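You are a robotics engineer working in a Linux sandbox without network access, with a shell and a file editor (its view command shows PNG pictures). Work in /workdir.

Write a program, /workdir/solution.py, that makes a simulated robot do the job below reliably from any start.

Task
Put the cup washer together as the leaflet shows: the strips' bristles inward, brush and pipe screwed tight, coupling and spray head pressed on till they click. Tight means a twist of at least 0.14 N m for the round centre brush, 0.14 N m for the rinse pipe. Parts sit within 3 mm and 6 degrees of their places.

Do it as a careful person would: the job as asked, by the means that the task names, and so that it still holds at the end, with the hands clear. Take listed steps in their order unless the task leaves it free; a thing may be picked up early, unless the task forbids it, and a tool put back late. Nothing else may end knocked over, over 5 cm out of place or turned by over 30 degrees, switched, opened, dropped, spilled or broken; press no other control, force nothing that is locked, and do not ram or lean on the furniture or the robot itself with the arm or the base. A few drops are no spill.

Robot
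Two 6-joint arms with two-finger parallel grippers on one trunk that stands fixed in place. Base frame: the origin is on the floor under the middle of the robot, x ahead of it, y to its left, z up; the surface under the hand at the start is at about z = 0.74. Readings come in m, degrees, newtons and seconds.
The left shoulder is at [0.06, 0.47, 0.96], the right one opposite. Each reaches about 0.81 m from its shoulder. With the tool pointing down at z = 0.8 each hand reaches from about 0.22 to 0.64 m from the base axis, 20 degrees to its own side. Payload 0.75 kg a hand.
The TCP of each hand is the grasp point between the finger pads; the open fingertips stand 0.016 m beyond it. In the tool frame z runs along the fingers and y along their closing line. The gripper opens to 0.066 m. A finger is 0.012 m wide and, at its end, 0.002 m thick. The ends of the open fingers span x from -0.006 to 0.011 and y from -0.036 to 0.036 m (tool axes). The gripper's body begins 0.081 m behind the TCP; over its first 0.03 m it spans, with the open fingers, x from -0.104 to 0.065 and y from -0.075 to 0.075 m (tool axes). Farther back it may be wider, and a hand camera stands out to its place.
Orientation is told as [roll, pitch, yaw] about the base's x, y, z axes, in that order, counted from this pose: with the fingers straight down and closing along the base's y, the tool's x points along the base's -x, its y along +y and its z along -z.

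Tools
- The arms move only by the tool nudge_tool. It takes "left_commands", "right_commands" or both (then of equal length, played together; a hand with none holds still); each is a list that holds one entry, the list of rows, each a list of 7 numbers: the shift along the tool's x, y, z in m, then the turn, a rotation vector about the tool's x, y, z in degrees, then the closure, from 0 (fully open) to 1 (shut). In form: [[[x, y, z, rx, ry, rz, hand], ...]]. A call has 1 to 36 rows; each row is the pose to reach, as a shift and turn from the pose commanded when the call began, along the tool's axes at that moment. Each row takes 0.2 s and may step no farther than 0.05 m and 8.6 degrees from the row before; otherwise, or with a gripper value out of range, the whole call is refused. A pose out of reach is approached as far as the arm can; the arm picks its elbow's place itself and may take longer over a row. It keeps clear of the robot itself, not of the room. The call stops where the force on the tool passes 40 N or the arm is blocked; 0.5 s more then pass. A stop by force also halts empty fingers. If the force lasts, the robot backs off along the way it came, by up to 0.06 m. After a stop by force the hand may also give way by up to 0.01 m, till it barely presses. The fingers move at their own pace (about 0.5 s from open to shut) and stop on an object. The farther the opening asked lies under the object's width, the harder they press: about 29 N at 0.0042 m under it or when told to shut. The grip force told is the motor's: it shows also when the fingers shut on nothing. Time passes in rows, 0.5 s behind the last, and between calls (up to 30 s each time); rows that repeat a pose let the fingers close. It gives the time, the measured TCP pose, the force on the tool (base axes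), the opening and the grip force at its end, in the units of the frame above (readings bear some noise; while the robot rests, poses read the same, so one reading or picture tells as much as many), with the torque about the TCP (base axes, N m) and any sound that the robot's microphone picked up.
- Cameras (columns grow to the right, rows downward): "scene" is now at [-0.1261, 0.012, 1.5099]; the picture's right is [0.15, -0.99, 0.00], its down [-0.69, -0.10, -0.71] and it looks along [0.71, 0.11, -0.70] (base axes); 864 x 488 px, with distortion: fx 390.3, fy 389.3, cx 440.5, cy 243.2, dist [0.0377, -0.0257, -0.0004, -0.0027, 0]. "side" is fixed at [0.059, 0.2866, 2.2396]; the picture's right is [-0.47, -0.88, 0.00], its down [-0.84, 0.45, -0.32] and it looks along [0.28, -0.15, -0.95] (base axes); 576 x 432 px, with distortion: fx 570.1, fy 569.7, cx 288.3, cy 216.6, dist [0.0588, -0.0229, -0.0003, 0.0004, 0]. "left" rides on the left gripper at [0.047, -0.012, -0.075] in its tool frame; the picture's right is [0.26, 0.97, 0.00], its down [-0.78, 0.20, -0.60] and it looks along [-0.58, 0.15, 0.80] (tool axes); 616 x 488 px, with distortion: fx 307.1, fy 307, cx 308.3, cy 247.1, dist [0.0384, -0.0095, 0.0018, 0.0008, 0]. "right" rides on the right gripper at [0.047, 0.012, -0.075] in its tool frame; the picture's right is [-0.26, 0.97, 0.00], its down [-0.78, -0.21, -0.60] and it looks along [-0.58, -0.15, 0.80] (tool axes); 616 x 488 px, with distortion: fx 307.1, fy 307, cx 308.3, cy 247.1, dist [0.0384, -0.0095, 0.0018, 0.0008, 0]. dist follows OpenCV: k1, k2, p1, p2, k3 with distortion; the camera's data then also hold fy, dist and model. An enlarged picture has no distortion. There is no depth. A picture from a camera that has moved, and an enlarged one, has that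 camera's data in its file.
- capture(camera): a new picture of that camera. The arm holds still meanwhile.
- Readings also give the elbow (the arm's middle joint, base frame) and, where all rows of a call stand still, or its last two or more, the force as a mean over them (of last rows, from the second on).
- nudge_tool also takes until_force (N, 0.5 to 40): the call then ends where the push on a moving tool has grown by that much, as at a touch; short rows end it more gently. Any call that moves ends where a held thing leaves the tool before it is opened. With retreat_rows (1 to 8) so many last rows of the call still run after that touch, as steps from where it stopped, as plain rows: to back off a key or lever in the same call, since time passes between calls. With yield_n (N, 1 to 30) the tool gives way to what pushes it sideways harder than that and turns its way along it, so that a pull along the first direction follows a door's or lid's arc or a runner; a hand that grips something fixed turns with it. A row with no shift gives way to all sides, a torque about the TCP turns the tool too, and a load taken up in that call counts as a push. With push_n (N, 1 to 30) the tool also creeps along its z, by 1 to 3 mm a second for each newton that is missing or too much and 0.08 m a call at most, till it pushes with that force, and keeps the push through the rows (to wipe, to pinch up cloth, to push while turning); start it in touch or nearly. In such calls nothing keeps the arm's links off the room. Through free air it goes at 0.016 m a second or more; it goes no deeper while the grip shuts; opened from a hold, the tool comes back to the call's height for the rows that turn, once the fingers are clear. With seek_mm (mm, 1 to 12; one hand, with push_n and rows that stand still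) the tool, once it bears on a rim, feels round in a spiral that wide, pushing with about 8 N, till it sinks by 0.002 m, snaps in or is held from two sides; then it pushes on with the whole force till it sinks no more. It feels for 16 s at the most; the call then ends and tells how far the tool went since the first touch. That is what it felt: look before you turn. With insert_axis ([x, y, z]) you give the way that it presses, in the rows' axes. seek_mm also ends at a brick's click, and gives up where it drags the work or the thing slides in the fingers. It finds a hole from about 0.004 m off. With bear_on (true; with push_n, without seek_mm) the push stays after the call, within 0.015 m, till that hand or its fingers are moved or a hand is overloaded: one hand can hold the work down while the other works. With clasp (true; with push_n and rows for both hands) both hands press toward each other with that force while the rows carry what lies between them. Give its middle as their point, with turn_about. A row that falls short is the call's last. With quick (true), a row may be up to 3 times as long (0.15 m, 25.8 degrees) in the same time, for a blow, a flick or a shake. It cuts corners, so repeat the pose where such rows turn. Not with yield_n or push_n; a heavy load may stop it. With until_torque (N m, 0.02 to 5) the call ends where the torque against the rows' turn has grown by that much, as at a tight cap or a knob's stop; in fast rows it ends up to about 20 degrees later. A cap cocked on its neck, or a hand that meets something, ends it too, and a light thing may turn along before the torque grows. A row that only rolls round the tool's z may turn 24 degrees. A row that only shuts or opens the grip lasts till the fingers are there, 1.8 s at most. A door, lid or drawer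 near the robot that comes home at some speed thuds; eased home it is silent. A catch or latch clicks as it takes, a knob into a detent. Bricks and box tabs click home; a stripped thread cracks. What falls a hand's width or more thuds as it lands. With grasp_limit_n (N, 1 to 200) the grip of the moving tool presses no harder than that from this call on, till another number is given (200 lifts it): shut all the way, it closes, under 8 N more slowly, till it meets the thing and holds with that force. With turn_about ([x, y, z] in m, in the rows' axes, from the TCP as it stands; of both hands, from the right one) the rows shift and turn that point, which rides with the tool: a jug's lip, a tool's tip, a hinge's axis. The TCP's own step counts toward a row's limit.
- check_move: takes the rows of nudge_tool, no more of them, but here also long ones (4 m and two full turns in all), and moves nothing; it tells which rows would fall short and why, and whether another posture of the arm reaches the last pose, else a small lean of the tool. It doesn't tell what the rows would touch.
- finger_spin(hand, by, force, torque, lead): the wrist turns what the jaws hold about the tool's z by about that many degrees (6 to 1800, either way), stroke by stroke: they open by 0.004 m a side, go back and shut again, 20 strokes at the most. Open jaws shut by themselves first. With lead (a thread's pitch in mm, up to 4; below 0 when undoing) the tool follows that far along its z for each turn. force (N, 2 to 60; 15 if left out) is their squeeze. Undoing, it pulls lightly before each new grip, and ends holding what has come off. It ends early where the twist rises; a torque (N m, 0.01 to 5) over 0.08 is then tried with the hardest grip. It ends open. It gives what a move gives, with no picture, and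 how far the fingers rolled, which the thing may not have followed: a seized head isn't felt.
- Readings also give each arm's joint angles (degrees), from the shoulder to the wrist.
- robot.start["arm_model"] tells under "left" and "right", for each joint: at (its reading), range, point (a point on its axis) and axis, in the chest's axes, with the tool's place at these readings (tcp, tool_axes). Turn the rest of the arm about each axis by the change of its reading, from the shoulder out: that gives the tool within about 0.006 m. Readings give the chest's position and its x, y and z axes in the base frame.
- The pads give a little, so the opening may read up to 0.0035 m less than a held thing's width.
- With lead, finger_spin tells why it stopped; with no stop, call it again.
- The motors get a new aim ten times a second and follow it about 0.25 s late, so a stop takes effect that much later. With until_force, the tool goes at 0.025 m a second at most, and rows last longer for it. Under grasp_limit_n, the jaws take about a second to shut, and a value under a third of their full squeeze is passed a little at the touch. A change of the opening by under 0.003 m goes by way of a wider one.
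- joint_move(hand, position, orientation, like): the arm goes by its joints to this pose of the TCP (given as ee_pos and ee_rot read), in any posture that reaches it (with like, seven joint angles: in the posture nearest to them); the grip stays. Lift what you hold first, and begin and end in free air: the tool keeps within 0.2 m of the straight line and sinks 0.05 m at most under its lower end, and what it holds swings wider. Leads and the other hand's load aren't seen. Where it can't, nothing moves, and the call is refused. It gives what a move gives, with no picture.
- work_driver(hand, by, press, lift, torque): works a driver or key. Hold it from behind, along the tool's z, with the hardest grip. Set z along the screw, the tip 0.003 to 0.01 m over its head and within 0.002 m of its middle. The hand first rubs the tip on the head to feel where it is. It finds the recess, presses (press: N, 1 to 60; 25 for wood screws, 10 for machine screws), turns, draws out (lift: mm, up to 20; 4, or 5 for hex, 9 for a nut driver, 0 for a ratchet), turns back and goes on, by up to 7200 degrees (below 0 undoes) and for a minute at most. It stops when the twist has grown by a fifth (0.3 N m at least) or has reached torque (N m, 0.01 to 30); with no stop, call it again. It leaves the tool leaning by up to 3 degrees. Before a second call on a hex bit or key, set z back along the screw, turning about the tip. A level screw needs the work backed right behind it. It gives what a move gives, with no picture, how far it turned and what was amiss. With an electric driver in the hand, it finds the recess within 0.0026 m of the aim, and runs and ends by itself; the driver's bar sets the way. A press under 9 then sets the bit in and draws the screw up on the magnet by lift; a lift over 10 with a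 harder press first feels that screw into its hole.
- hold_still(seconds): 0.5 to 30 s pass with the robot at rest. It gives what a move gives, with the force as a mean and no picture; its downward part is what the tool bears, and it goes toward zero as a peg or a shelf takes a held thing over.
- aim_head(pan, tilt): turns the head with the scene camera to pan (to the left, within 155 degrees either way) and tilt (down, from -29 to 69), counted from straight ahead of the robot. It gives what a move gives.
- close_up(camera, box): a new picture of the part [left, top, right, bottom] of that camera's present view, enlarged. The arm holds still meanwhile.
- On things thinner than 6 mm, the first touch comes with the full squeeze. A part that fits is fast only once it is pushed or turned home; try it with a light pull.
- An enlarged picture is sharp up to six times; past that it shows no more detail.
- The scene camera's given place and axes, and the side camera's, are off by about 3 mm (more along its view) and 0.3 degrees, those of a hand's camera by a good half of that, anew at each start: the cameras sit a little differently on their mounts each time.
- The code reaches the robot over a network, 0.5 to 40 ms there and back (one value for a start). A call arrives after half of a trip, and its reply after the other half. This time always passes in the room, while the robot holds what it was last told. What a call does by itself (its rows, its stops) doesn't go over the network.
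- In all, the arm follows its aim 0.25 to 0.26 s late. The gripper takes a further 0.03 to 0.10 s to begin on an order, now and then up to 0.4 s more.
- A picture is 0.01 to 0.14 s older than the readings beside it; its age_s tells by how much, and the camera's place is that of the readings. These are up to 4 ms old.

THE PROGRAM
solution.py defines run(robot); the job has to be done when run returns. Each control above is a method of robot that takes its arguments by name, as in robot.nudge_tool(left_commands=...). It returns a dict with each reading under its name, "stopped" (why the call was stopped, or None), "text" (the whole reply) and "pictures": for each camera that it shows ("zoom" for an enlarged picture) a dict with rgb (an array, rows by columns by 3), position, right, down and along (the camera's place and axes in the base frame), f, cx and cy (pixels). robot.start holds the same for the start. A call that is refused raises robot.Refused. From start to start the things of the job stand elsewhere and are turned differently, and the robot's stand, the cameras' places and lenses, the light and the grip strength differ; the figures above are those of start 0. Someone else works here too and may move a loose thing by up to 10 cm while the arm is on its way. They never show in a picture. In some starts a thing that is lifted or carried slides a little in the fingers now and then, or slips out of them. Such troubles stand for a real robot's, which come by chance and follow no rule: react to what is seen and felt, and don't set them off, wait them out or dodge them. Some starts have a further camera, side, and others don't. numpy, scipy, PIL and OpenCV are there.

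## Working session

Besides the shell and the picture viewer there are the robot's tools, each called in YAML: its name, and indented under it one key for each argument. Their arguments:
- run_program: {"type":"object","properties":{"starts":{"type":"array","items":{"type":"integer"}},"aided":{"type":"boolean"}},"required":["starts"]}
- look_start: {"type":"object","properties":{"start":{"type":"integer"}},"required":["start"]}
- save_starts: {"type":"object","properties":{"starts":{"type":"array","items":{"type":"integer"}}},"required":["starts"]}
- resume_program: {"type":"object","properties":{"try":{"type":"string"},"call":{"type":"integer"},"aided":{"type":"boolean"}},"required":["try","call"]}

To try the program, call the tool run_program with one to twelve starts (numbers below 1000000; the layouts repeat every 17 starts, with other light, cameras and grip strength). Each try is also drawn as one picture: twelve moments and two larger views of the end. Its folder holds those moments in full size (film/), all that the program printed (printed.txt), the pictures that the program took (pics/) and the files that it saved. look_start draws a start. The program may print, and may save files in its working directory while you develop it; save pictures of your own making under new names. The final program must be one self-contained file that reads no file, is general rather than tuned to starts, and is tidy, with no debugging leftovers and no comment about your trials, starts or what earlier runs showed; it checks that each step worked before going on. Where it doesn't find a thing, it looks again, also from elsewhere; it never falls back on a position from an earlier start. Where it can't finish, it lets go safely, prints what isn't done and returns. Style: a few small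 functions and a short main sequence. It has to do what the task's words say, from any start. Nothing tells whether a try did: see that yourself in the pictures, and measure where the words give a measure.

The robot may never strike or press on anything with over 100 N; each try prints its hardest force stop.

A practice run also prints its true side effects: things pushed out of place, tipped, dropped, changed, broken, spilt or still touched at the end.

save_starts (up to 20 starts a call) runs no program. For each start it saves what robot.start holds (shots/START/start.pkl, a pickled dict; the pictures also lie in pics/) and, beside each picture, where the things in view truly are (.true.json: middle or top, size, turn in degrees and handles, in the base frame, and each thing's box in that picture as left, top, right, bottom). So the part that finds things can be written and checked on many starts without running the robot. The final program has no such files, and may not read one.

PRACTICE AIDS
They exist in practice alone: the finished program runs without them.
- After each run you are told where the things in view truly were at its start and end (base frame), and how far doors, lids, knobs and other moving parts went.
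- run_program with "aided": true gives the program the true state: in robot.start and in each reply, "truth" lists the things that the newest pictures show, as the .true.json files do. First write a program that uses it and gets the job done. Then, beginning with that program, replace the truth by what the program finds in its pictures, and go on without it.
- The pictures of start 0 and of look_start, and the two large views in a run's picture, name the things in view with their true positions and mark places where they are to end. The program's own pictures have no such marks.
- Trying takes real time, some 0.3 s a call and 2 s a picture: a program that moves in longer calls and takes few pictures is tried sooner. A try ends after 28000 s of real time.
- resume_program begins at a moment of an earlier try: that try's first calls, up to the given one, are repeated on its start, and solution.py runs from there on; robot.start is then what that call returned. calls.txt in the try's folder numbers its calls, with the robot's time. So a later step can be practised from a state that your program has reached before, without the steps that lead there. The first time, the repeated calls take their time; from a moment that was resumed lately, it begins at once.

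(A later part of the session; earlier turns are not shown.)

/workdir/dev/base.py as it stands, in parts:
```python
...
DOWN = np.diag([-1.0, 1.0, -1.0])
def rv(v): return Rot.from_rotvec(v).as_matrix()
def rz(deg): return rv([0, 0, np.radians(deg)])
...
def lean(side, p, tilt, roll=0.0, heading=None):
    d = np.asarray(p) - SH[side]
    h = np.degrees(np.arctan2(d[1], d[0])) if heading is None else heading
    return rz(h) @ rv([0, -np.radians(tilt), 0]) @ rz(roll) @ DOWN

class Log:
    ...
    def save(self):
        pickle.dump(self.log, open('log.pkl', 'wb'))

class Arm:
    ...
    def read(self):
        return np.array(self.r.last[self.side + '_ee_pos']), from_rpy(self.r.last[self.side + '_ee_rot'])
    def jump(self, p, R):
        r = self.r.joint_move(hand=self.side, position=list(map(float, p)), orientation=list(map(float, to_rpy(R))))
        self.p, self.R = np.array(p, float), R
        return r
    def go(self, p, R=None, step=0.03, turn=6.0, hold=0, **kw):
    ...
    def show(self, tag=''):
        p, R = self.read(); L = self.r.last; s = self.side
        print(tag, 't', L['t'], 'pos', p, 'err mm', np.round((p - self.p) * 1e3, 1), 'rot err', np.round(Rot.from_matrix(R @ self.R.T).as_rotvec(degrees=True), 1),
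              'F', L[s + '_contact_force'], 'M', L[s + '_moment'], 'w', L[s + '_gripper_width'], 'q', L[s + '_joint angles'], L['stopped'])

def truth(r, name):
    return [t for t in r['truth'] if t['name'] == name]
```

```bash
cd /workdir; ls runs/003_start0 runs/003_start0/pics; head -n -12 runs/003_start0/printed.txt | grep -v '^\(left_\|right_\|chest\|head\)' | cut -c1-260 | sed 's/M \[[^]]*\] w [0-9.]* //'
```

```text
runs/003_start0:
calls.txt
film
film.png
log.pkl
pics
printed.txt
solution.py

runs/003_start0/pics:
000_left.json
000_left.png
000_right.json
000_right.png
000_scene.json
000_scene.png
000_side.json
000_side.png
005_left.json
005_left.png
062_left.json
062_left.png
064_left.json
064_left.png
067_left.json
067_left.png
069_left.json
069_left.png
071_left.json
071_left.png
073_left.json
073_left.png
076_left.json
076_left.png
095_scene.json
095_scene.png
park t 1.7 pos [ 0.302  -0.4491  1.0463] err mm [ 2.   0.9 -3.7] rot err [-0.1  1.   0. ] F [2.3, 1.9, 0.3] q [4.9, -21.3, 0.0, 114.2, 0.0, 88.1, 0.1] None
t: 1.7
jump t 3.4 pos [0.3514 0.4508 1.0438] err mm [ 1.4  0.8 -6.2] rot err [0.2 1.2 0.1] F [2.5, 0.4, 1.5] q [3.9, -11.8, 0.0, 106.0, -0.1, 86.9, 0.0] None
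go t 6.1 pos [0.357  0.1452 0.9618] err mm [-3.   5.2 -8.2] rot err [ 1.   1.1 -0.2] F [-1.4, 2.2, -0.4] q [47.5, 18.6, 0.0, 83.7, 0.2, 79.2, 39.5] None
t: 6.1
left joints allow a turn about the tool's z of: [210.0, -130.0]
taken dict_keys(['stopped', 'text', 'taken', 'truth', 'pictures'])
ax0 0.002 t 6.8 pos [0.3588 0.1432 0.9619] err mm [-3.2  3.2 -8.1] rot err [ 1.   1.1 -0.2] F [-3.0, 1.9, 0.0] q [47.5, 19.1, 0.0, 82.9, 0.2, 79.4, 39.5] None
ax0 0.002 t 7.5 pos [0.3597 0.1421 0.9618] err mm [-4.3  2.1 -8.2] rot err [ 0.9  1.  -0.2] F [-1.5, 2.7, -0.4] q [47.5, 19.3, 0.0, 82.6, 0.2, 79.5, 39.5] None
ax0 0.002 t 8.2 pos [0.3606 0.1418 0.962 ] err mm [-5.4  1.8 -8. ] rot err [ 0.9  1.  -0.1] F [-2.4, 2.1, -1.5] q [47.4, 19.5, 0.0, 82.2, 0.2, 79.7, 39.5] None
ax0 0.002 t 8.9 pos [0.3633 0.1421 0.9619] err mm [-4.7  2.1 -8.1] rot err [ 1.   1.1 -0.1] F [-1.7, 2.7, -0.5] q [47.2, 19.8, 0.0, 81.8, 0.2, 79.8, 39.3] None
ax0 -0.002 t 9.6 pos [0.3636 0.1422 0.9619] err mm [-2.4  2.2 -8.1] rot err [ 0.9  1.  -0.1] F [-0.9, 0.9, 0.2] q [47.1, 19.8, 0.0, 81.8, 0.2, 79.8, 39.3] None
ax0 -0.002 t 10.3 pos [0.3637 0.1422 0.9619] err mm [-0.3  2.2 -8.1] rot err [ 0.9  1.  -0.1] F [-0.3, 0.2, 0.4] q [47.1, 19.8, 0.0, 81.8, 0.2, 79.8, 39.3] None
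ax0 -0.002 t 11.1 pos [0.3634 0.1422 0.9611] err mm [ 1.4  2.2 -8.9] rot err [1.  1.1 0. ] F [2.5, -0.5, 1.0] q [47.2, 19.8, 0.0, 82.0, 0.2, 79.6, 39.3] None
ax0 -0.002 t 11.8 pos [0.3619 0.1415 0.9603] err mm [ 1.9  1.5 -9.7] rot err [ 1.   1.1 -0.1] F [1.2, -1.6, 0.7] q [47.4, 19.8, 0.0, 82.2, 0.2, 79.5, 39.5] None
ax0 -0.002 t 12.5 pos [0.3591 0.1414 0.9578] err mm [  1.1   1.4 -12.2] rot err [ 1.3  1.3 -0.1] F [2.1, -3.3, -0.3] q [47.6, 19.8, 0.0, 82.6, 0.2, 79.4, 39.7] None
ax0 -0.002 t 13.2 pos [0.3571 0.142  0.9559] err mm [  1.1   2.  -14.1] rot err [ 1.4  1.5 -0.1] F [1.3, -3.0, -0.5] q [47.8, 19.7, 0.0, 83.1, 0.2, 79.3, 39.9] None
ax0 -0.002 t 13.9 pos [0.3552 0.1423 0.956 ] err mm [  1.2   2.3 -14. ] rot err [ 1.4  1.5 -0.1] F [2.7, -3.0, 0.8] q [47.9, 19.4, 0.0, 83.6, 0.2, 79.1, 40.0] None
ax0 -0.002 t 14.6 pos [0.3532 0.1426 0.9562] err mm [  1.2   2.6 -13.8] rot err [ 1.4  1.5 -0.1] F [2.3, -1.8, -0.4] q [48.1, 19.1, 0.0, 84.0, 0.2, 79.0, 40.2] None
ax0 0.002 t 15.3 pos [0.3531 0.1426 0.9563] err mm [ -0.9   2.6 -13.7] rot err [ 1.4  1.5 -0.1] F [0.4, -0.1, -0.5] q [48.1, 19.1, 0.0, 84.0, 0.2, 79.0, 40.2] None
ax0 0.002 t 16.0 pos [0.3529 0.1428 0.9565] err mm [ -3.1   2.8 -13.5] rot err [ 1.5  1.5 -0.1] F [-0.7, 0.4, -1.3] q [48.1, 19.1, 0.0, 84.0, 0.2, 79.1, 40.2] None
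ax0 0.002 t 16.7 pos [0.3536 0.1421 0.9584] err mm [ -4.4   2.1 -11.6] rot err [ 1.4  1.4 -0.1] F [-1.7, 1.7, -0.6] q [48.1, 19.1, 0.0, 83.6, 0.2, 79.3, 40.2] None
ax0 0.002 t 17.4 pos [0.3551 0.1423 0.9593] err mm [ -4.9   2.3 -10.7] rot err [ 1.2  1.3 -0.1] F [-1.5, 1.2, -1.1] q [47.9, 19.1, 0.0, 83.4, 0.2, 79.3, 40.0] None
ax1 0.002 t 18.1 pos [0.356  0.1429 0.9594] err mm [ -4.    0.9 -10.6] rot err [ 1.2  1.4 -0.1] F [-1.9, 1.6, -0.1] q [47.8, 19.1, 0.0, 83.4, 0.2, 79.3, 39.9] None
ax1 0.002 t 18.9 pos [0.3569 0.1436 0.9593] err mm [ -3.1  -0.4 -10.7] rot err [ 1.2  1.3 -0.1] F [1.1, -1.5, -0.3] q [47.6, 19.1, 0.0, 83.4, 0.2, 79.3, 39.7] None
ax1 0.002 t 19.6 pos [0.3575 0.1447 0.9586] err mm [ -2.5  -1.3 -11.4] rot err [ 1.3  1.3 -0.1] F [1.7, -2.5, 0.5] q [47.5, 19.1, 0.0, 83.6, 0.2, 79.2, 39.6] None
ax1 0.002 t 20.3 pos [0.3578 0.147  0.9567] err mm [ -2.2  -1.  -13.3] rot err [ 1.4  1.5 -0.1] F [2.4, -3.5, -0.6] q [47.3, 19.1, 0.0, 84.0, 0.2, 79.1, 39.4] None
ax1 -0.002 t 21.0 pos [0.3578 0.147  0.9568] err mm [ -2.2   1.  -13.2] rot err [ 1.4  1.5 -0.1] F [1.0, -0.9, -0.5] q [47.2, 19.1, 0.0, 84.0, 0.2, 79.1, 39.4] None
ax1 -0.002 t 21.7 pos [0.3576 0.1473 0.9571] err mm [ -2.4   3.3 -12.9] rot err [ 1.5  1.6 -0.1] F [0.3, 1.4, 0.2] q [47.2, 19.1, 0.0, 83.9, 0.2, 79.2, 39.4] None
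ax1 -0.002 t 22.4 pos [0.3586 0.1463 0.9594] err mm [ -1.4   4.3 -10.6] rot err [ 1.3  1.4 -0.1] F [-0.2, 1.5, -0.1] q [47.2, 19.1, 0.0, 83.5, 0.2, 79.4, 39.4] None
ax1 -0.002 t 23.1 pos [0.3597 0.1444 0.962 ] err mm [-0.3  4.4 -8. ] rot err [1.1 1.2 0. ] F [-1.8, 2.0, 0.2] q [47.3, 19.1, 0.0, 82.9, 0.2, 79.6, 39.5] None
ax1 -0.002 t 23.8 pos [0.3594 0.1422 0.963 ] err mm [-0.6  4.2 -7. ] rot err [0.9 1.  0. ] F [-1.3, 2.0, -0.4] q [47.5, 19.2, 0.0, 82.5, 0.1, 79.7, 39.8] None
ax1 -0.002 t 24.5 pos [0.3584 0.141  0.963 ] err mm [-1.6  5.  -7. ] rot err [1.  0.9 0. ] F [-1.1, 2.0, -0.1] q [47.8, 19.3, 0.0, 82.4, -0.1, 79.7, 40.1] None
ax1 -0.002 t 25.3 pos [0.3595 0.1381 0.962 ] err mm [-0.5  4.1 -8. ] rot err [1.  0.8 0. ] F [-1.7, 2.2, -1.2] q [48.0, 19.8, 0.0, 81.8, -0.1, 79.7, 40.2] None
ax1 -0.002 t 26.0 pos [0.3588 0.1363 0.962 ] err mm [-1.2  4.3 -8. ] rot err [1.  0.8 0. ] F [-1.4, 2.3, 0.6] q [48.2, 20.0, 0.0, 81.5, -0.1, 79.8, 40.5] None
ax1 0.002 t 26.7 pos [0.3587 0.1358 0.9619] err mm [-1.3  1.8 -8.1] rot err [1.  0.8 0. ] F [-2.0, 1.6, -0.3] q [48.2, 20.1, 0.0, 81.4, -0.1, 79.9, 40.5] None
ax1 0.002 t 27.4 pos [0.3585 0.136  0.9612] err mm [-1.5  0.  -8.8] rot err [1.1 0.9 0. ] F [0.8, -1.0, 0.2] q [48.2, 20.1, 0.0, 81.5, -0.1, 79.8, 40.5] None
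ax1 0.002 t 28.1 pos [0.3577 0.1371 0.9595] err mm [ -2.3  -0.9 -10.5] rot err [1.3 1.  0. ] F [1.3, -1.3, 0.5] q [48.2, 20.1, 0.0, 81.9, -0.1, 79.7, 40.5] None
ax1 0.002 t 28.8 pos [0.3577 0.1388 0.9576] err mm [ -2.3  -1.2 -12.4] rot err [1.4 1.1 0. ] F [1.8, -2.5, 0.4] q [48.1, 20.0, 0.0, 82.3, -0.1, 79.5, 40.3] None
ax2 0.002 t 29.5 pos [0.3573 0.1392 0.9577] err mm [ -2.7  -0.8 -14.3] rot err [1.5 1.2 0. ] F [2.2, -1.5, 0.3] q [48.1, 20.0, 0.0, 82.3, -0.1, 79.6, 40.3] None
ax2 0.002 t 30.2 pos [0.3568 0.1402 0.9579] err mm [ -3.2   0.2 -16.1] rot err [1.7 1.4 0. ] F [1.7, -1.4, -0.8] q [48.1, 20.0, 0.0, 82.3, -0.1, 79.9, 40.3] None
ax2 0.002 t 30.9 pos [0.3562 0.1408 0.9589] err mm [ -3.8   0.8 -17.1] rot err [1.8 1.6 0. ] F [0.7, -1.3, -1.1] q [48.1, 19.9, 0.0, 82.3, -0.1, 80.2, 40.3] None
ax2 0.002 t 31.6 pos [0.3555 0.1414 0.9598] err mm [ -4.5   1.4 -18.2] rot err [ 2.1  1.7 -0. ] F [-0.4, -0.9, -1.2] q [48.1, 19.9, 0.0, 82.2, -0.1, 80.6, 40.3] None
ax2 -0.002 t 32.4 pos [0.3557 0.1413 0.96  ] err mm [ -4.3   1.3 -16. ] rot err [ 2.   1.6 -0. ] F [0.0, -0.4, -1.8] q [48.1, 19.8, 0.0, 82.2, -0.1, 80.6, 40.3] None
ax2 -0.002 t 33.1 pos [0.3567 0.1403 0.96  ] err mm [ -3.3   0.3 -14. ] rot err [1.7 1.4 0. ] F [1.2, -0.2, -0.3] q [48.0, 19.8, 0.0, 82.2, -0.1, 80.2, 40.3] None
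ax2 -0.002 t 33.8 pos [0.3577 0.1393 0.9598] err mm [ -2.3  -0.7 -12.2] rot err [1.4 1.1 0. ] F [2.0, -0.9, 0.2] q [48.0, 19.8, 0.0, 82.2, -0.1, 79.7, 40.3] None
ax2 -0.002 t 34.5 pos [0.3576 0.1392 0.9583] err mm [ -2.4  -0.8 -11.7] rot err [1.3 1.  0. ] F [1.7, -2.5, 0.6] q [48.0, 19.8, 0.0, 82.5, -0.1, 79.4, 40.3] None
ax2 -0.002 t 35.2 pos [0.3575 0.1398 0.9564] err mm [ -2.5  -0.2 -11.6] rot err [1.2 0.9 0. ] F [2.4, -2.7, 0.7] q [48.0, 19.8, 0.0, 82.9, -0.1, 78.9, 40.3] None
ax2 -0.002 t 35.9 pos [0.3575 0.1397 0.9548] err mm [ -2.5  -0.3 -11.2] rot err [1.2 0.9 0. ] F [1.9, -2.0, 0.0] q [48.0, 19.8, 0.0, 83.2, -0.1, 78.5, 40.3] None
ax2 -0.002 t 36.6 pos [0.3573 0.1401 0.9534] err mm [ -2.7   0.1 -10.6] rot err [1.1 1.  0. ] F [1.5, -1.5, -0.3] q [48.0, 19.8, 0.0, 83.5, -0.1, 78.2, 40.3] None
ax2 -0.002 t 37.3 pos [0.3572 0.1401 0.9516] err mm [ -2.8   0.1 -10.4] rot err [1.1 0.9 0. ] F [1.5, -1.7, -0.1] q [48.0, 19.8, 0.0, 83.9, -0.1, 77.8, 40.3] None
ax2 0.002 t 38.0 pos [0.3567 0.141  0.9517] err mm [ -3.3   1.  -12.3] rot err [1.4 1.  0. ] F [0.4, 0.2, -0.8] q [48.0, 19.8, 0.0, 83.9, -0.1, 78.1, 40.3] None
ax2 0.002 t 38.8 pos [0.3559 0.1419 0.9516] err mm [ -4.1   1.9 -14.4] rot err [1.6 1.3 0. ] F [0.0, 0.2, -1.6] q [48.0, 19.8, 0.0, 83.9, -0.1, 78.4, 40.2] None
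ax2 0.002 t 39.5 pos [0.3557 0.1421 0.9532] err mm [ -4.3   2.1 -14.8] rot err [1.7 1.4 0. ] F [-0.2, 0.2, -0.7] q [48.0, 19.8, 0.0, 83.6, -0.1, 78.8, 40.2] None
ax2 0.002 t 40.2 pos [0.3562 0.1418 0.9551] err mm [ -3.8   1.8 -14.9] rot err [1.7 1.4 0. ] F [-1.2, 0.2, -0.2] q [48.0, 19.7, 0.0, 83.3, -0.1, 79.2, 40.2] None
still t 42.7 pos [0.3564 0.1416 0.9559] err mm [ -3.6   1.6 -14.1] rot err [1.6 1.3 0. ] F [-0.3, 0.3, -0.1] q [48.0, 19.7, 0.0, 83.2, -0.1, 79.2, 40.2] None
view t 43.8 pos [0.3584 0.1068 0.8917] err mm [-1.6  6.8 -8.3] rot err [ 1.2  1.1 -0. ] F [-0.5, 2.1, 0.3] q [50.6, 28.3, 0.0, 82.1, 0.1, 71.3, 49.5] None
view t 44.8 pos [0.3958 0.1045 0.8527] err mm [-4.2  4.5 -7.3] rot err [ 1.3  1.1 -0.2] F [-2.2, 2.9, -0.2] q [47.4, 36.1, 0.0, 76.4, 0.0, 69.1, 49.7] None
view t 46.1 pos [0.3966 0.1031 0.9366] err mm [ -3.4   3.1 -23.4] rot err [ 2.   1.8 -0.2] F [-0.3, 0.6, -0.6] q [47.5, 32.3, 0.0, 66.4, 0.0, 84.0, 49.7] None
view t 47.3 pos [0.475  0.1216 0.9497] err mm [ -5.    1.6 -10.3] rot err [1.  1.  0.2] F [-4.3, 3.2, -1.7] q [40.1, 42.6, 0.0, 45.8, -0.1, 93.1, 40.4] None
view t 49.2 pos [0.4979 0.1308 0.9292] err mm [ -2.1   0.8 -20.8] rot err [1.5 1.8 0.1] F [4.1, -3.7, -0.6] q [37.8, 37.4, 0.0, 59.3, -0.2, 75.7, 0.2] None
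view t 50.8 pos [0.4006 0.2025 0.936 ] err mm [  0.6   2.5 -14. ] rot err [1.2 1.5 0.4] F [2.9, -1.8, -0.5] q [38.1, 18.8, 0.0, 88.4, 0.0, 74.6, 0.0] None
view t 53.3 pos [0.4154 0.2009 0.9419] err mm [-4.6  0.9 -8.1] rot err [1.  1.1 0.3] F [-1.9, 1.8, -0.9] q [37.2, 20.6, 0.0, 84.5, -0.2, 76.4, -59.4] None
{'stopped': None, 'text': 'left hand would fall short: row 1 (row 1: the arm is stretched; short by 0.104 m and 0.0 degrees; no clear posture reaches the last pose from here)', 'left hand would fall short': 'row 1 (row 1: the arm is stretched; short by 0.104 m
over t 56.2 pos [0.4937 0.2201 0.9413] err mm [-6.3  0.1 -8.7] rot err [ 0.9  1.4 -0.9] F [-3.1, 1.1, 0.4] q [29.9, 21.6, 0.0, 84.1, 0.0, 61.1, -0.6] None
beside t 57.5 pos [0.5437 0.2117 0.8398] err mm [ -8.3   1.7 -10.2] rot err [ 1.   1.5 -0.6] F [-3.6, 1.9, 0.2] q [28.2, 37.8, 0.0, 77.2, -0.2, 51.9, -0.2] None
push t 58.7 pos [0.5468 0.2077 0.8391] err mm [ -5.2   5.7 -10.9] rot err [ 0.9  1.3 -0.1] F [-3.2, 1.4, -0.3] q [28.5, 38.6, 0.0, 75.8, -0.4, 52.2, 0.7] None
push t 59.8 pos [0.5468 0.1989 0.8394] err mm [ -5.2   4.9 -10.6] rot err [0.9 1.2 0. ] F [-3.4, 1.9, 0.9] q [29.3, 39.3, 0.0, 74.4, -0.7, 52.8, 1.7] None
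```

```bash
cd /workdir; cat > dev/mont.py <<'EOF'
import sys, cv2, numpy as np, os
# usage: mont.py out cols scale files...
out, cols, scale = sys.argv[1], int(sys.argv[2]), float(sys.argv[3])
ims = []
for f in sys.argv[4:]:
    im = cv2.imread(f)
    im = cv2.resize(im, None, fx=scale, fy=scale, interpolation=cv2.INTER_AREA if scale < 1 else cv2.INTER_CUBIC)
    cv2.putText(im, os.path.basename(f)[:-4], (4, 14), 0, 0.45, (0, 255, 255), 1)
    ims.append(im)
H, W = max(i.shape[0] for i in ims), max(i.shape[1] for i in ims)
rows = (len(ims) + cols - 1) // cols
M = np.zeros((rows * H, cols * W, 3), np.uint8)
for k, im in enumerate(ims):
    M[k // cols * H:k // cols * H + im.shape[0], k % cols * W:k % cols * W + im.shape[1]] = im
cv2.imwrite(out, M)
EOF
python3 dev/mont.py view/a.png 3 0.85 runs/003_start0/pics/0{05,64,67,69,71,76}_left.png; cat runs/003_start0/pics/064_left.json; python3 - <<'EOF'
import pickle
L=pickle.load(open('/workdir/runs/003_start0/log.pkl','rb'))
print(L[3][2].keys()); print(L[3][2]['text']); print(L[4][2]['text'], L[4][2]['taken'])
print([l[2] for l in L if l[0]=='check_move'])
EOF
cat runs/003_start0/calls.txt | head -8
```

```text
{"position": [0.3518, 0.0889, 0.9287], "right": [-0.2953, 0.9551, 0.0254], "down": [0.7771, 0.2246, 0.5879], "along": [0.5558, 0.1934, -0.8085], "f": 307.1, "cx": 308.3, "cy": 247.1, "fy": 307.0, "dist": [0.0384, -0.0095, 0.0018, 0.0008, 0], "model": "radial", "age_s": 0.043}dict_keys(['stopped', 'text', 't', 'left_ee_pos', 'left_ee_rot', 'left_contact_force', 'left_moment', 'left_gripper_width', 'left_grasp_force', 'left_joint angles', 'left_elbow', 'right_ee_pos', 'right_ee_rot', 'right_contact_force', 'right_moment', 'right_gripper_width', 'right_grasp_force', 'right_joint angles', 'right_elbow', "left joints allow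 a turn about the tool's z of", 'chest position', 'chest axes', 'head pan, tilt', 'truth', 'pictures'])
t: 6.1
left_ee_pos: [0.357, 0.1452, 0.9618]
left_ee_rot: [0.8, 1.2, -7.9]
left_contact_force: [-1.4, 2.2, -0.4]
left_moment: [0.01, -0.05, -0.04]
left_gripper_width: 0.0661
left_grasp_force: 0.0
left_joint angles: [47.5, 18.6, 0.0, 83.7, 0.2, 79.2, 39.5]
left_elbow: [0.1629, 0.3579, 1.2248]
right_ee_pos: [0.2999, -0.4495, 1.0456]
right_ee_rot: [0.0, 1.0, 4.8]
right_contact_force: [1.4, -0.3, 0.4]
right_moment: [-0.01, 0.0, 0.0]
right_gripper_width: 0.0661
right_grasp_force: 0.0
right_joint angles: [4.9, -21.7, 0.0, 114.6, 0.0, 88.1, 0.1]
right_elbow: [0.005, -0.4749, 1.2609]
left joints allow a turn about the tool's z of: [210.0, -130.0]
chest position: [-0.0001, -0.0, 0.9599]
chest axes: [[1.0, 0.0, 0.0], [0.0, 1.0, 0.0], [0.0, 0.0, 1.0]]
head pan, tilt: [8.5, 44.4]
taken 
[{'stopped': None, 'text': 'left hand would fall short: row 1 (row 1: the arm is stretched; short by 0.104 m and 0.0 degrees; no clear posture reaches the last pose from here)', 'left hand would fall short': 'row 1 (row 1: the arm is stretched; short by 0.104 m and 0.0 degrees; no clear posture reaches the last pose from here)', 'truth': [{'name': 'blue cup washer', 'centre': [0.483, 0.097, 0.817], 'size': [0.296, 0.16, 0.154], 'yaw': -178.0, 'tilt': 0, 'foot_top_z': [0.74, 0.894]}, {'name': 'brush strip', 'centre': [0.654, 0.471, 0.826], 'size': [0.024, 0.024, 0.14], 'yaw': -114.0, 'tilt': 2, 'foot_top_z': [0.755, 0.896]}, {'name': 'brush strip', 'centre': [0.633, 0.424, 0.826], 'size': [0.024, 0.024, 0.14], 'yaw': -114.0, 'tilt': 2, 'foot_top_z': [0.755, 0.896]}, {'name': 'brush strip', 'centre': [0.612, 0.377, 0.826], 'size': [0.024, 0.024, 0.14], 'yaw': -114.0, 'tilt': 2, 'foot_top_z': [0.755, 0.896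]}, {'name': 'brush strip', 'centre': [0.59, 0.329, 0.826], 'size': [0.024, 0.024, 0.14], 'yaw': -114.0, 'tilt': 2, 'foot_top_z': [0.755, 0.896]}, {'name': 'grey pot ring', 'centre': [0.405, 0.35, 0.757], 'size': [0.137, 0.137, 0.034], 'yaw': -15.0, 'tilt': 0, 'foot_top_z': [0.74, 0.774]}, {'name': 'drain sieve', 'centre': [0.403, -0.091, 0.754], 'size': [0.03, 0.03, 0.028], 'yaw': -177.0, 'tilt': 0, 'foot_top_z': [0.74, 0.768]}, {'name': 'orange tablet cage', 'centre': [0.431, -0.044, 0.759], 'size': [0.024, 0.024, 0.038], 'yaw': -11.0, 'tilt': 0, 'foot_top_z': [0.74, 0.778]}, {'name': 'white valve sleeve', 'centre': [0.38, -0.311, 0.753], 'size': [0.024, 0.024, 0.026], 'yaw': -26.0, 'tilt': 0, 'foot_top_z': [0.74, 0.766]}, {'name': 'green cup rest', 'centre': [0.374, -0.207, 0.749], 'size': [0.092, 0.092, 0.018], 'yaw': 94.0, 'tilt': 0, 'foot_top_z': [0.74, 0.758]}, {'name': 'round centre brush', 'centre': [0.552, -0.07, 0.831], 'size': [0.056, 0.056, 0.151], 'yaw': 63.0, 'tilt': 0, 'foot_top_z': [0.756, 0.907]}, {'name': 'brass hose coupling', 'centre': [0.29, 0.201, 0.768], 'size': [0.028, 0.028, 0.056], 'yaw': -167.0, 'tilt': 0, 'foot_top_z': [0.74, 0.796]}, {'name': 'rinse pipe', 'centre': [0.512, -0.15, 0.818], 'size': [0.026, 0.026, 0.125], 'yaw': 63.0, 'tilt': 0, 'foot_top_z': [0.756, 0.881]}, {'name': 'yellow spray head', 'centre': [0.283, -0.1, 0.751], 'size': [0.024, 0.024, 0.022], 'yaw': 52.0, 'tilt': 0, 'foot_top_z': [0.74, 0.762]}, {'name': 'herb dip', 'centre': [0.365, -0.485, 0.751], 'size': [0.049, 0.049, 0.022], 'yaw': -89.0, 'tilt': 0, 'foot_top_z': [0.74, 0.762]}, {'name': 'mustard dip', 'centre': [0.365, -0.39, 0.751], 'size': [0.049, 0.049, 0.022], 'yaw': -93.0, 'tilt': 0, 'foot_top_z': [0.74, 0.762]}], 'pictures': {}}]
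1 1.7 s joint_move
2 3.4 s joint_move
3 6.1 s nudge_tool
4 6.1 s capture
5 6.8 s nudge_tool
6 7.5 s nudge_tool
7 8.2 s nudge_tool
8 8.9 s nudge_tool
```

View /workdir/view/a.png

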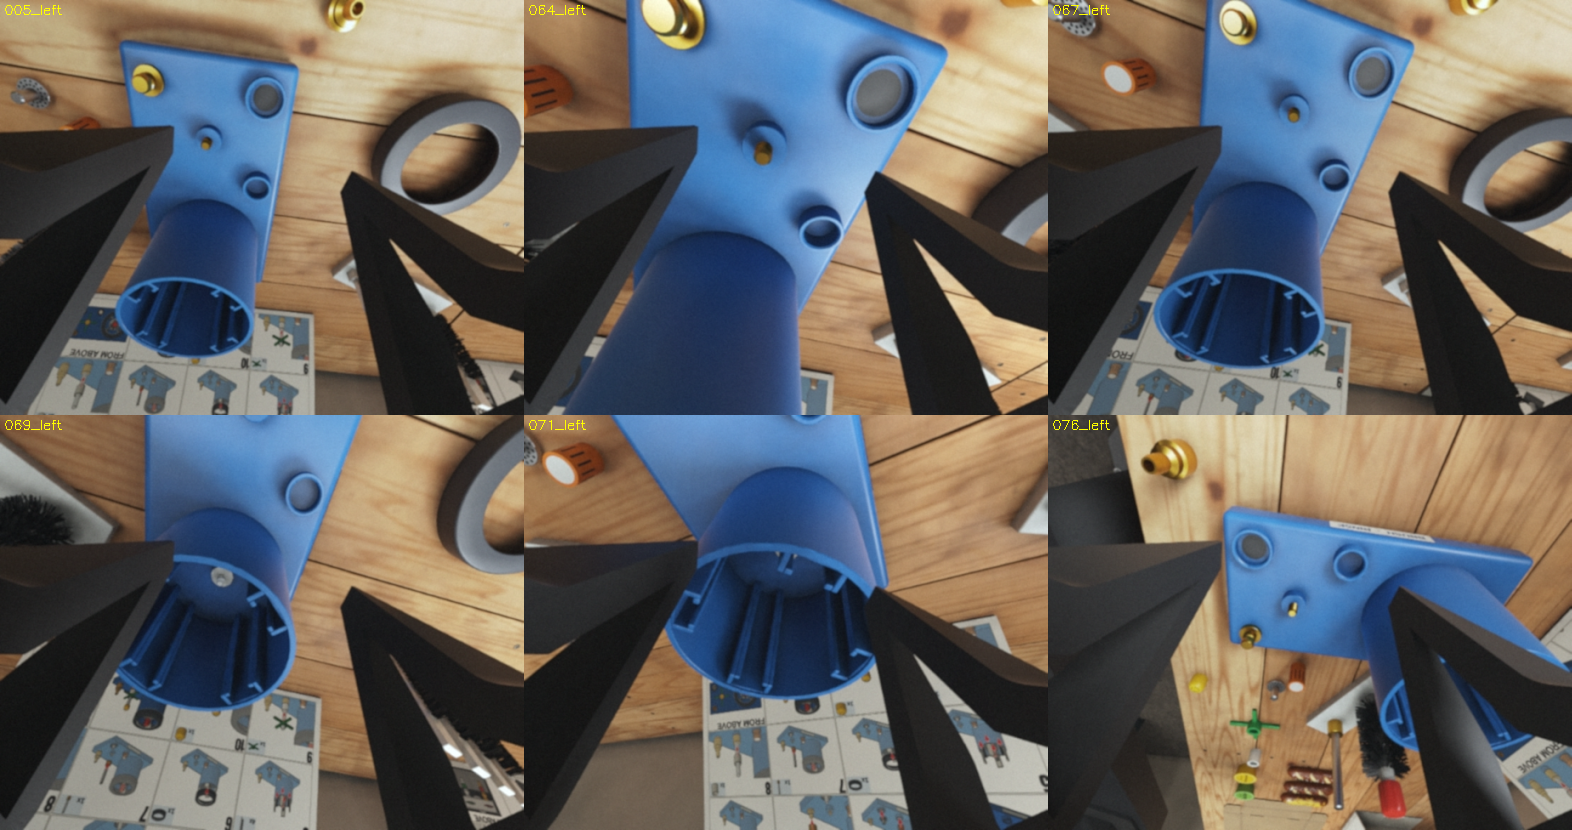

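```bash
cd /workdir
cat >> dev/base.py <<'EOF'

def project(pic, P):
    d = np.asarray(P) - pic['position']
    z = d @ pic['along']
    return np.array([pic['cx'] + pic['f'] * (d @ pic['right']) / z, pic['cy'] + pic['f'] * (d @ pic['down']) / z]), z
def zoom_at(robot, cam, pic, P, half):
    (u, v), z = project(pic, P); H, W = pic['rgb'].shape[:2]
    h = max(half * pic['f'] / z, H / 12); w = h * W / H
    u, v = np.clip(u, w, W - w), np.clip(v, h, H - h)
    return robot.close_up(camera=cam, box=[int(u - w), int(v - h), int(u + w), int(v + h)])
EOF
cat > dev/e2.py <<'EOF'
def run(robot):
    robot = Log(robot)
    try:
        L, Rr = Arm(robot, 'left'), Arm(robot, 'right')
        w = truth(robot.start, 'blue cup washer')[0]
        W = lambda x, y, z: np.array([*w['centre'][:2], 0]) + rz(w['yaw']) @ [x, y, z]
        p = [0.3, -0.40, 1.05]; Rr.jump(p, lean('right', p, 0))
        sc = robot.capture(camera='scene')['pictures']['scene']
        zoom_at(robot, 'scene', sc, W(0, 0, 0.81), 0.13)
        zoom_at(robot, 'scene', sc, W(0.07, 0, 0.77), 0.05)
        zoom_at(robot, 'scene', sc, W(-0.07, 0, 0.88), 0.05)
        for yaw in (90, 0):
            p = np.array([0.3, -0.2, 1.1]); Rr.jump(p, rz(yaw) @ rv([0, np.radians(45) * (yaw == 0), 0]) @ rv([0, 0, 0]) @ DOWN if yaw == 0 else rv([0, np.radians(-45), 0]) @ rz(yaw) @ DOWN)
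            Rr.show('pose'); zoom_at(robot, 'scene', sc, p + [0, 0, 0.08], 0.16)
        p = [0.3, -0.40, 1.05]; Rr.jump(p, lean('right', p, 0))
        p = [0.35, 0.45, 1.05]; L.jump(p, lean('left', p, 0))
        p = W(-0.071, 0, 0.97); L.jump(p + [0, 0, 0.02], lean('left', p, 36, 170)); L.show('above pot')
        pic = robot.capture(camera='left')['pictures']['left']
        zoom_at(robot, 'left', pic, W(-0.071, 0, 0.89), 0.075)
        zoom_at(robot, 'left', pic, W(-0.071, 0, 0.78), 0.04)
        p = W(0.07, 0, 0.93); L.go(p, lean('left', p, 25, 170)); L.show('above sockets')
        pic = robot.capture(camera='left')['pictures']['left']
        zoom_at(robot, 'left', pic, W(0.07, 0, 0.77), 0.1)
        p = np.array([0.38, 0.15, 1.0]); L.jump(p, lean('left', p, 0, 40))
        p = W(0.15, 0, 0.84); L.go(p, lean('left', p, 0, 45)); L.show('near')
        pic = robot.capture(camera='left')['pictures']['left']
        p = W(0.22, 0.02, 0.80); L.go(p + [0, 0, 0.05], lean('left', p, 20, 45)); L.go(p); L.show('near')
        pic = robot.capture(camera='left')['pictures']['left']
        zoom_at(robot, 'left', pic, W(0.118, 0.052, 0.78), 0.025)
        zoom_at(robot, 'left', pic, W(0.065, 0.0, 0.78), 0.025)
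        L.go(L.p + [0, 0, 0.16])
        # grip the wall and pull up
        p = W(-0.012, 0, 0.94); L.go(p, rz(-90) @ rv([0, -np.radians(15), 0]) @ DOWN); L.show('over wall')
        L.grip = 0.4
        L.go(L.p + [0, 0, -0.05]); L.show('at wall')
        robot.capture(camera='left')
        L.grip = 1; L.go(L.p, hold=3); L.show('gripped')
        for k in range(8):
            L.go(L.p + [0, 0, 0.015], step=0.005, hold=2); L.show('lift'); t = truth(robot.last, 'blue cup washer')[0]
        t = truth(robot.capture(camera='scene'), 'blue cup washer')[0]; print(t['centre'], t['yaw'], t['tilt'], t['foot_top_z'])
        L.go(L.p + [-0.06, 0.06, 0], step=0.005, hold=2); L.show('drag')
        t = truth(robot.capture(camera='scene'), 'blue cup washer')[0]; print(t['centre'], t['yaw'], t['tilt'], t['foot_top_z'])
        L.go(L.p + [0, 0, -0.12], step=0.005, hold=2); L.show('down')
        L.go(L.read()[0] + [0, 0, 0.01]); L.grip = 0.4; L.go(L.p, hold=3); L.go(L.p + [0, 0, 0.08])
    finally:
        robot.save()
EOF
cat dev/base.py dev/e2.py > solution.py
```

```text
(no output)
```

run_program:
  starts: [0]
  aided: true

```text
start 0: the program crashed; ended at 3 s after 8 calls; force stops 0; side effects: none; picture: runs/004_start0/film.png
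truly, at the start (base frame, m): blue cup washer middle [0.483, 0.097, 0.817], turned -178.0 degrees; brush strip middle [0.654, 0.471, 0.826], turned -114.0 degrees; brush strip middle [0.633, 0.424, 0.826], turned -114.0 degrees; brush strip middle [0.612, 0.377, 0.826], turned -114.0 degrees; brush strip middle [0.59, 0.329, 0.826], turned -114.0 degrees; grey pot ring middle [0.405, 0.35, 0.757], turned -15.0 degrees; drain sieve middle [0.403, -0.091, 0.754], turned -177.0 degrees; orange tablet cage middle [0.431, -0.044, 0.759], turned -11.0 degrees; white valve sleeve middle [0.38, -0.311, 0.753], turned -26.0 degrees; green cup rest middle [0.374, -0.207, 0.749], turned 94.0 degrees; round centre brush middle [0.552, -0.07, 0.831], turned 63.0 degrees; brass hose coupling middle [0.29, 0.201, 0.768], turned -167.0 degrees; rinse pipe middle [0.512, -0.15, 0.818], turned 63.0 degrees; yellow spray head middle [0.283, -0.1, 0.751], turned 52.0 degrees; peg holder middle [0.533, -0.107, 0.755], turned -117.0 degrees; mustard dip middle [0.365, -0.39, 0.751], turned -93.0 degrees
truly, at the end (base frame, m): blue cup washer middle [0.483, 0.097, 0.817], turned -178.0 degrees; brush strip middle [0.654, 0.471, 0.826], turned -114.0 degrees; brush strip middle [0.633, 0.424, 0.826], turned -114.0 degrees; brush strip middle [0.612, 0.377, 0.826], turned -114.0 degrees; brush strip middle [0.59, 0.329, 0.826], turned -114.0 degrees; grey pot ring middle [0.405, 0.35, 0.757], turned -15.0 degrees; drain sieve middle [0.403, -0.091, 0.754], turned -177.0 degrees; orange tablet cage middle [0.431, -0.044, 0.759], turned -11.0 degrees; white valve sleeve middle [0.38, -0.311, 0.753], turned -26.0 degrees; green cup rest middle [0.374, -0.207, 0.749], turned 94.0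 degrees; round centre brush middle [0.552, -0.07, 0.831], turned 63.0 degrees; brass hose coupling middle [0.29, 0.201, 0.768], turned -167.0 degrees; rinse pipe middle [0.512, -0.15, 0.818], turned 63.0 degrees; yellow spray head middle [0.283, -0.1, 0.751], turned 52.0 degrees; steel collar middle [0.59, 0.79, 0.761], turned 90.0 degrees; white bearing ring middle [0.59, 0.845, 0.767], turned 90.0 degrees
pose t 3.4 pos [ 0.2994 -0.2038  1.0912] err mm [-0.6 -3.8 -8.8] rot err [-0.9  0.9 -0.5] F [0.0, -1.7, 0.1] M [0.01, 0.04, -0.04] w 0.0661 q [69.6, -13.2, 0.0, 109.1, -43.6, 72.6, -11.0] None
Traceback (most recent call last):
  File "solution.py", line 84, in run
    p = np.array([0.3, -0.2, 1.1]); Rr.jump(p, rz(yaw) @ rv([0, np.radians(45) * (yaw == 0), 0]) @ rv([0, 0, 0]) @ DOWN if yaw == 0 else rv([0, np.radians(-45), 0]) @ rz(yaw) @ DOWN)
                                    ~~~~~~~^^^^^^^^^^^^^^^^^^^^^^^^^^^^^^^^^^^^^^^^^^^^^^^^^^^^^^^^^^^^^^^^^^^^^^^^^^^^^^^^^^^^^^^^^^^^^^^^^^^^^^^^^^^^^^^^^^^^^^^^^^^^^^^^^^^^^^^^^^^
  File "solution.py", line 43, in jump
    r = self.r.joint_move(hand=self.side, position=list(map(float, p)), orientation=list(map(float, to_rpy(R))))
  File "solution.py", line 29, in call
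    r = getattr(self.robot, name)(**kw)
Refused: it found no way there; nothing moved
```

```bash
cd /workdir; python3 - <<'EOF'
s=open('dev/e2.py').read()
a=s.index("        for yaw in (90, 0):"); b=s.index("        p = [0.3, -0.40, 1.05]; Rr.jump(p, lean('right', p, 0))\n        p = [0.35")
s=s[:a]+'''        for yaw in (90, 0):
            p = np.array([0.36, -0.1, 1.1]); Rr.jump(p, rv([0, np.radians(-45), 0]) @ rz(yaw) @ DOWN @ np.eye(3) if 0 else rz(-15) @ rv([np.radians(80), 0, 0]) @ rz(yaw + 45) @ DOWN)
            Rr.show('pose'); zoom_at(robot, 'scene', sc, p + [0, -0.08, 0.0], 0.13)
'''+s[b:]
s=s.replace("rv([0, np.radians(-45), 0]) @ rz(yaw) @ DOWN @ np.eye(3) if 0 else ","")
open('dev/e2.py','w').write(s)
EOF
cat dev/base.py dev/e2.py > solution.py
```

```text
(no output)
```

run_program:
  starts: [0]
  aided: true

```text
start 0: the program ran to its end; ended at 53 s after 46 calls; force stops 2, the hardest at 46 N; side effects: none; picture: runs/005_start0/film.png
truly, at the start (base frame, m): blue cup washer middle [0.483, 0.097, 0.817], turned -178.0 degrees; brush strip middle [0.654, 0.471, 0.826], turned -114.0 degrees; brush strip middle [0.633, 0.424, 0.826], turned -114.0 degrees; brush strip middle [0.612, 0.377, 0.826], turned -114.0 degrees; brush strip middle [0.59, 0.329, 0.826], turned -114.0 degrees; grey pot ring middle [0.405, 0.35, 0.757], turned -15.0 degrees; drain sieve middle [0.403, -0.091, 0.754], turned -177.0 degrees; orange tablet cage middle [0.431, -0.044, 0.759], turned -11.0 degrees; white valve sleeve middle [0.38, -0.311, 0.753], turned -26.0 degrees; green cup rest middle [0.374, -0.207, 0.749], turned 94.0 degrees; round centre brush middle [0.552, -0.07, 0.831], turned 63.0 degrees; brass hose coupling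 middle [0.29, 0.201, 0.768], turned -167.0 degrees; rinse pipe middle [0.512, -0.15, 0.818], turned 63.0 degrees; yellow spray head middle [0.283, -0.1, 0.751], turned 52.0 degrees; peg holder middle [0.533, -0.107, 0.755], turned -117.0 degrees; mustard dip middle [0.365, -0.39, 0.751], turned -93.0 degrees
truly, at the end (base frame, m): blue cup washer middle [0.478, 0.105, 0.817], turned 179.0 degrees; brush strip middle [0.654, 0.471, 0.826], turned -114.0 degrees; brush strip middle [0.633, 0.424, 0.826], turned -114.0 degrees; brush strip middle [0.612, 0.377, 0.826], turned -114.0 degrees; brush strip middle [0.59, 0.329, 0.826], turned -114.0 degrees; grey pot ring middle [0.405, 0.35, 0.757], turned -15.0 degrees; drain sieve middle [0.403, -0.091, 0.754], turned -177.0 degrees; orange tablet cage middle [0.431, -0.044, 0.759], turned -11.0 degrees; white valve sleeve middle [0.38, -0.311, 0.753], turned -26.0 degrees; green cup rest middle [0.374, -0.207, 0.749], turned 94.0 degrees; round centre brush middle [0.552, -0.07, 0.831], turned 63.0 degrees; brass hose coupling middle [0.29, 0.201, 0.768], turned -167.0 degrees; rinse pipe middle [0.512, -0.15, 0.818], turned 63.0 degrees; yellow spray head middle [0.283, -0.1, 0.751], turned 52.0 degrees; peg holder middle [0.533, -0.107, 0.755], turned -117.0 degrees; mustard dip middle [0.365, -0.39, 0.751], turned -93.0 degrees
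0, 58.4, 12.5, 70.9, -56.8] None
gripped t 29.0 pos [0.4885 0.0962 0.8836] err mm [-6.5 -1.2 -6.4] rot err [ 0.8  1.5 -0.5] F [-5.4, 3.2, 8.2] M [0.23, -0.08, 0.25] w 0.0046 q [36.8, 43.0, 0.0, 58.8, 13.0, 71.2, -57.0] None
lift t 30.7 pos [0.4876 0.098  0.8839] err mm [ -7.4   0.6 -21.1] rot err [ 1.5  1.8 -0.3] F [-4.5, -0.1, -8.3] M [-0.19, -0.31, 0.21] w 0.0046 q [36.9, 43.1, 0.0, 58.5, 12.5, 72.1, -56.4] None
lift t 32.4 pos [0.4861 0.1036 0.886 ] err mm [ -8.9   6.2 -34. ] rot err [ 3.   2.8 -0.7] F [-4.8, 2.9, -14.9] M [-0.17, -0.25, -0.04] w 0.0046 q [36.7, 43.4, 0.0, 57.3, 11.7, 74.8, -56.3] None
lift t 34.1 pos [0.4859 0.1046 0.8961] err mm [ -9.1   7.2 -38.9] rot err [ 3.6  3.5 -0.5] F [-5.2, 4.7, -17.7] M [-0.06, -0.08, -0.02] w 0.0042 q [36.6, 43.5, 0.0, 55.3, 11.5, 77.5, -55.6] None
lift t 35.8 pos [0.4866 0.1043 0.9069] err mm [ -8.4   6.9 -43.1] rot err [ 3.7  3.7 -0.5] F [-4.2, 2.4, -17.0] M [-0.05, -0.1, 0.02] w 0.0042 q [36.6, 43.5, 0.0, 53.0, 11.4, 80.0, -55.1] None
lift t 37.5 pos [0.488  0.1034 0.9222] err mm [ -7.    6.  -42.8] rot err [ 3.8  3.7 -0.5] F [-4.0, 2.4, -17.5] M [-0.04, -0.1, -0.04] w 0.0042 q [36.6, 43.6, 0.0, 50.0, 11.3, 82.9, -54.4] None
lift t 39.2 pos [0.4892 0.1025 0.9395] err mm [ -5.8   5.1 -40.5] rot err [ 3.7  3.6 -0.3] F [-5.9, 3.7, -18.1] M [-0.02, -0.08, -0.02] w 0.0042 q [36.6, 43.7, 0.0, 46.5, 11.2, 86.0, -53.7] None
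lift t 41.0 pos [0.49   0.1019 0.9583] err mm [ -5.    4.5 -36.7] rot err [ 3.4  3.3 -0.4] F [-4.1, 2.9, -16.0] M [-0.04, -0.04, -0.02] w 0.0042 q [36.6, 43.8, 0.0, 42.6, 11.2, 89.3, -53.0] None
lift t 42.5 pos [0.4919 0.1007 0.9731] err mm [ -3.1   3.3 -36.9] rot err [ 3.5  3.2 -0.3] F [-6.8, 5.5, -18.6] M [-0.03, -0.06, 0.01] w 0.0042 q [36.6, 45.1, 0.0, 37.5, 11.2, 93.0, -52.2] None
[0.482, 0.102, 0.906] 179.0 4 [0.819, 0.993]
drag t 44.0 pos [0.4772 0.1172 0.9045] err mm [  42.2  -40.2 -105.5] rot err [ 8.1  8.6 -0.2] F [-6.7, 4.5, -15.5] M [-0.19, -0.25, -0.02] w 0.0042 q [36.4, 45.5, 0.0, 49.7, 10.5, 87.6, -53.5] stopped in row 6 (left hand): the arm was blocked; the commanded pose is now the measured one
[0.463, 0.123, 0.838] 179.0 9 [0.737, 0.939]
down t 49.5 pos [0.4724 0.1094 0.8583] err mm [ 37.4 -48.  -31.7] rot err [3.  4.3 0.5] F [-1.6, 0.5, -2.3] M [0.06, -0.1, 0.18] w 0.0049 q [36.8, 42.3, 0.0, 64.8, 12.8, 69.5, -56.3] stopped in row 25 (left hand): the force on the tool passed its limit at 46 N (the readings are from after the stop); the commanded pose is now the measured one
```

```bash
cd /workdir; ls runs/005_start0/pics/*.png | xargs -n1 basename | tr '\n' ' '; cd runs/005_start0/pics; z=($(ls *_zoom.png)); python3 ../../../dev/mont.py ../../../view/a.png 2 1 ${z[1]} ${z[2]} ${z[3]} ${z[4]}; python3 ../../../dev/mont.py ../../../view/b.png 3 1 ${z[@]:5}  $(ls *_left.png | sed -n 5p)
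```

```text
000_left.png 000_right.png 000_scene.png 000_side.png 002_scene.png 003_zoom.png 004_zoom.png 005_zoom.png 007_zoom.png 009_zoom.png 014_left.png 015_zoom.png 016_zoom.png 019_left.png 020_zoom.png 023_left.png 027_left.png 028_zoom.png 029_zoom.png 034_left.png 046_scene.png 048_scene.png 
```

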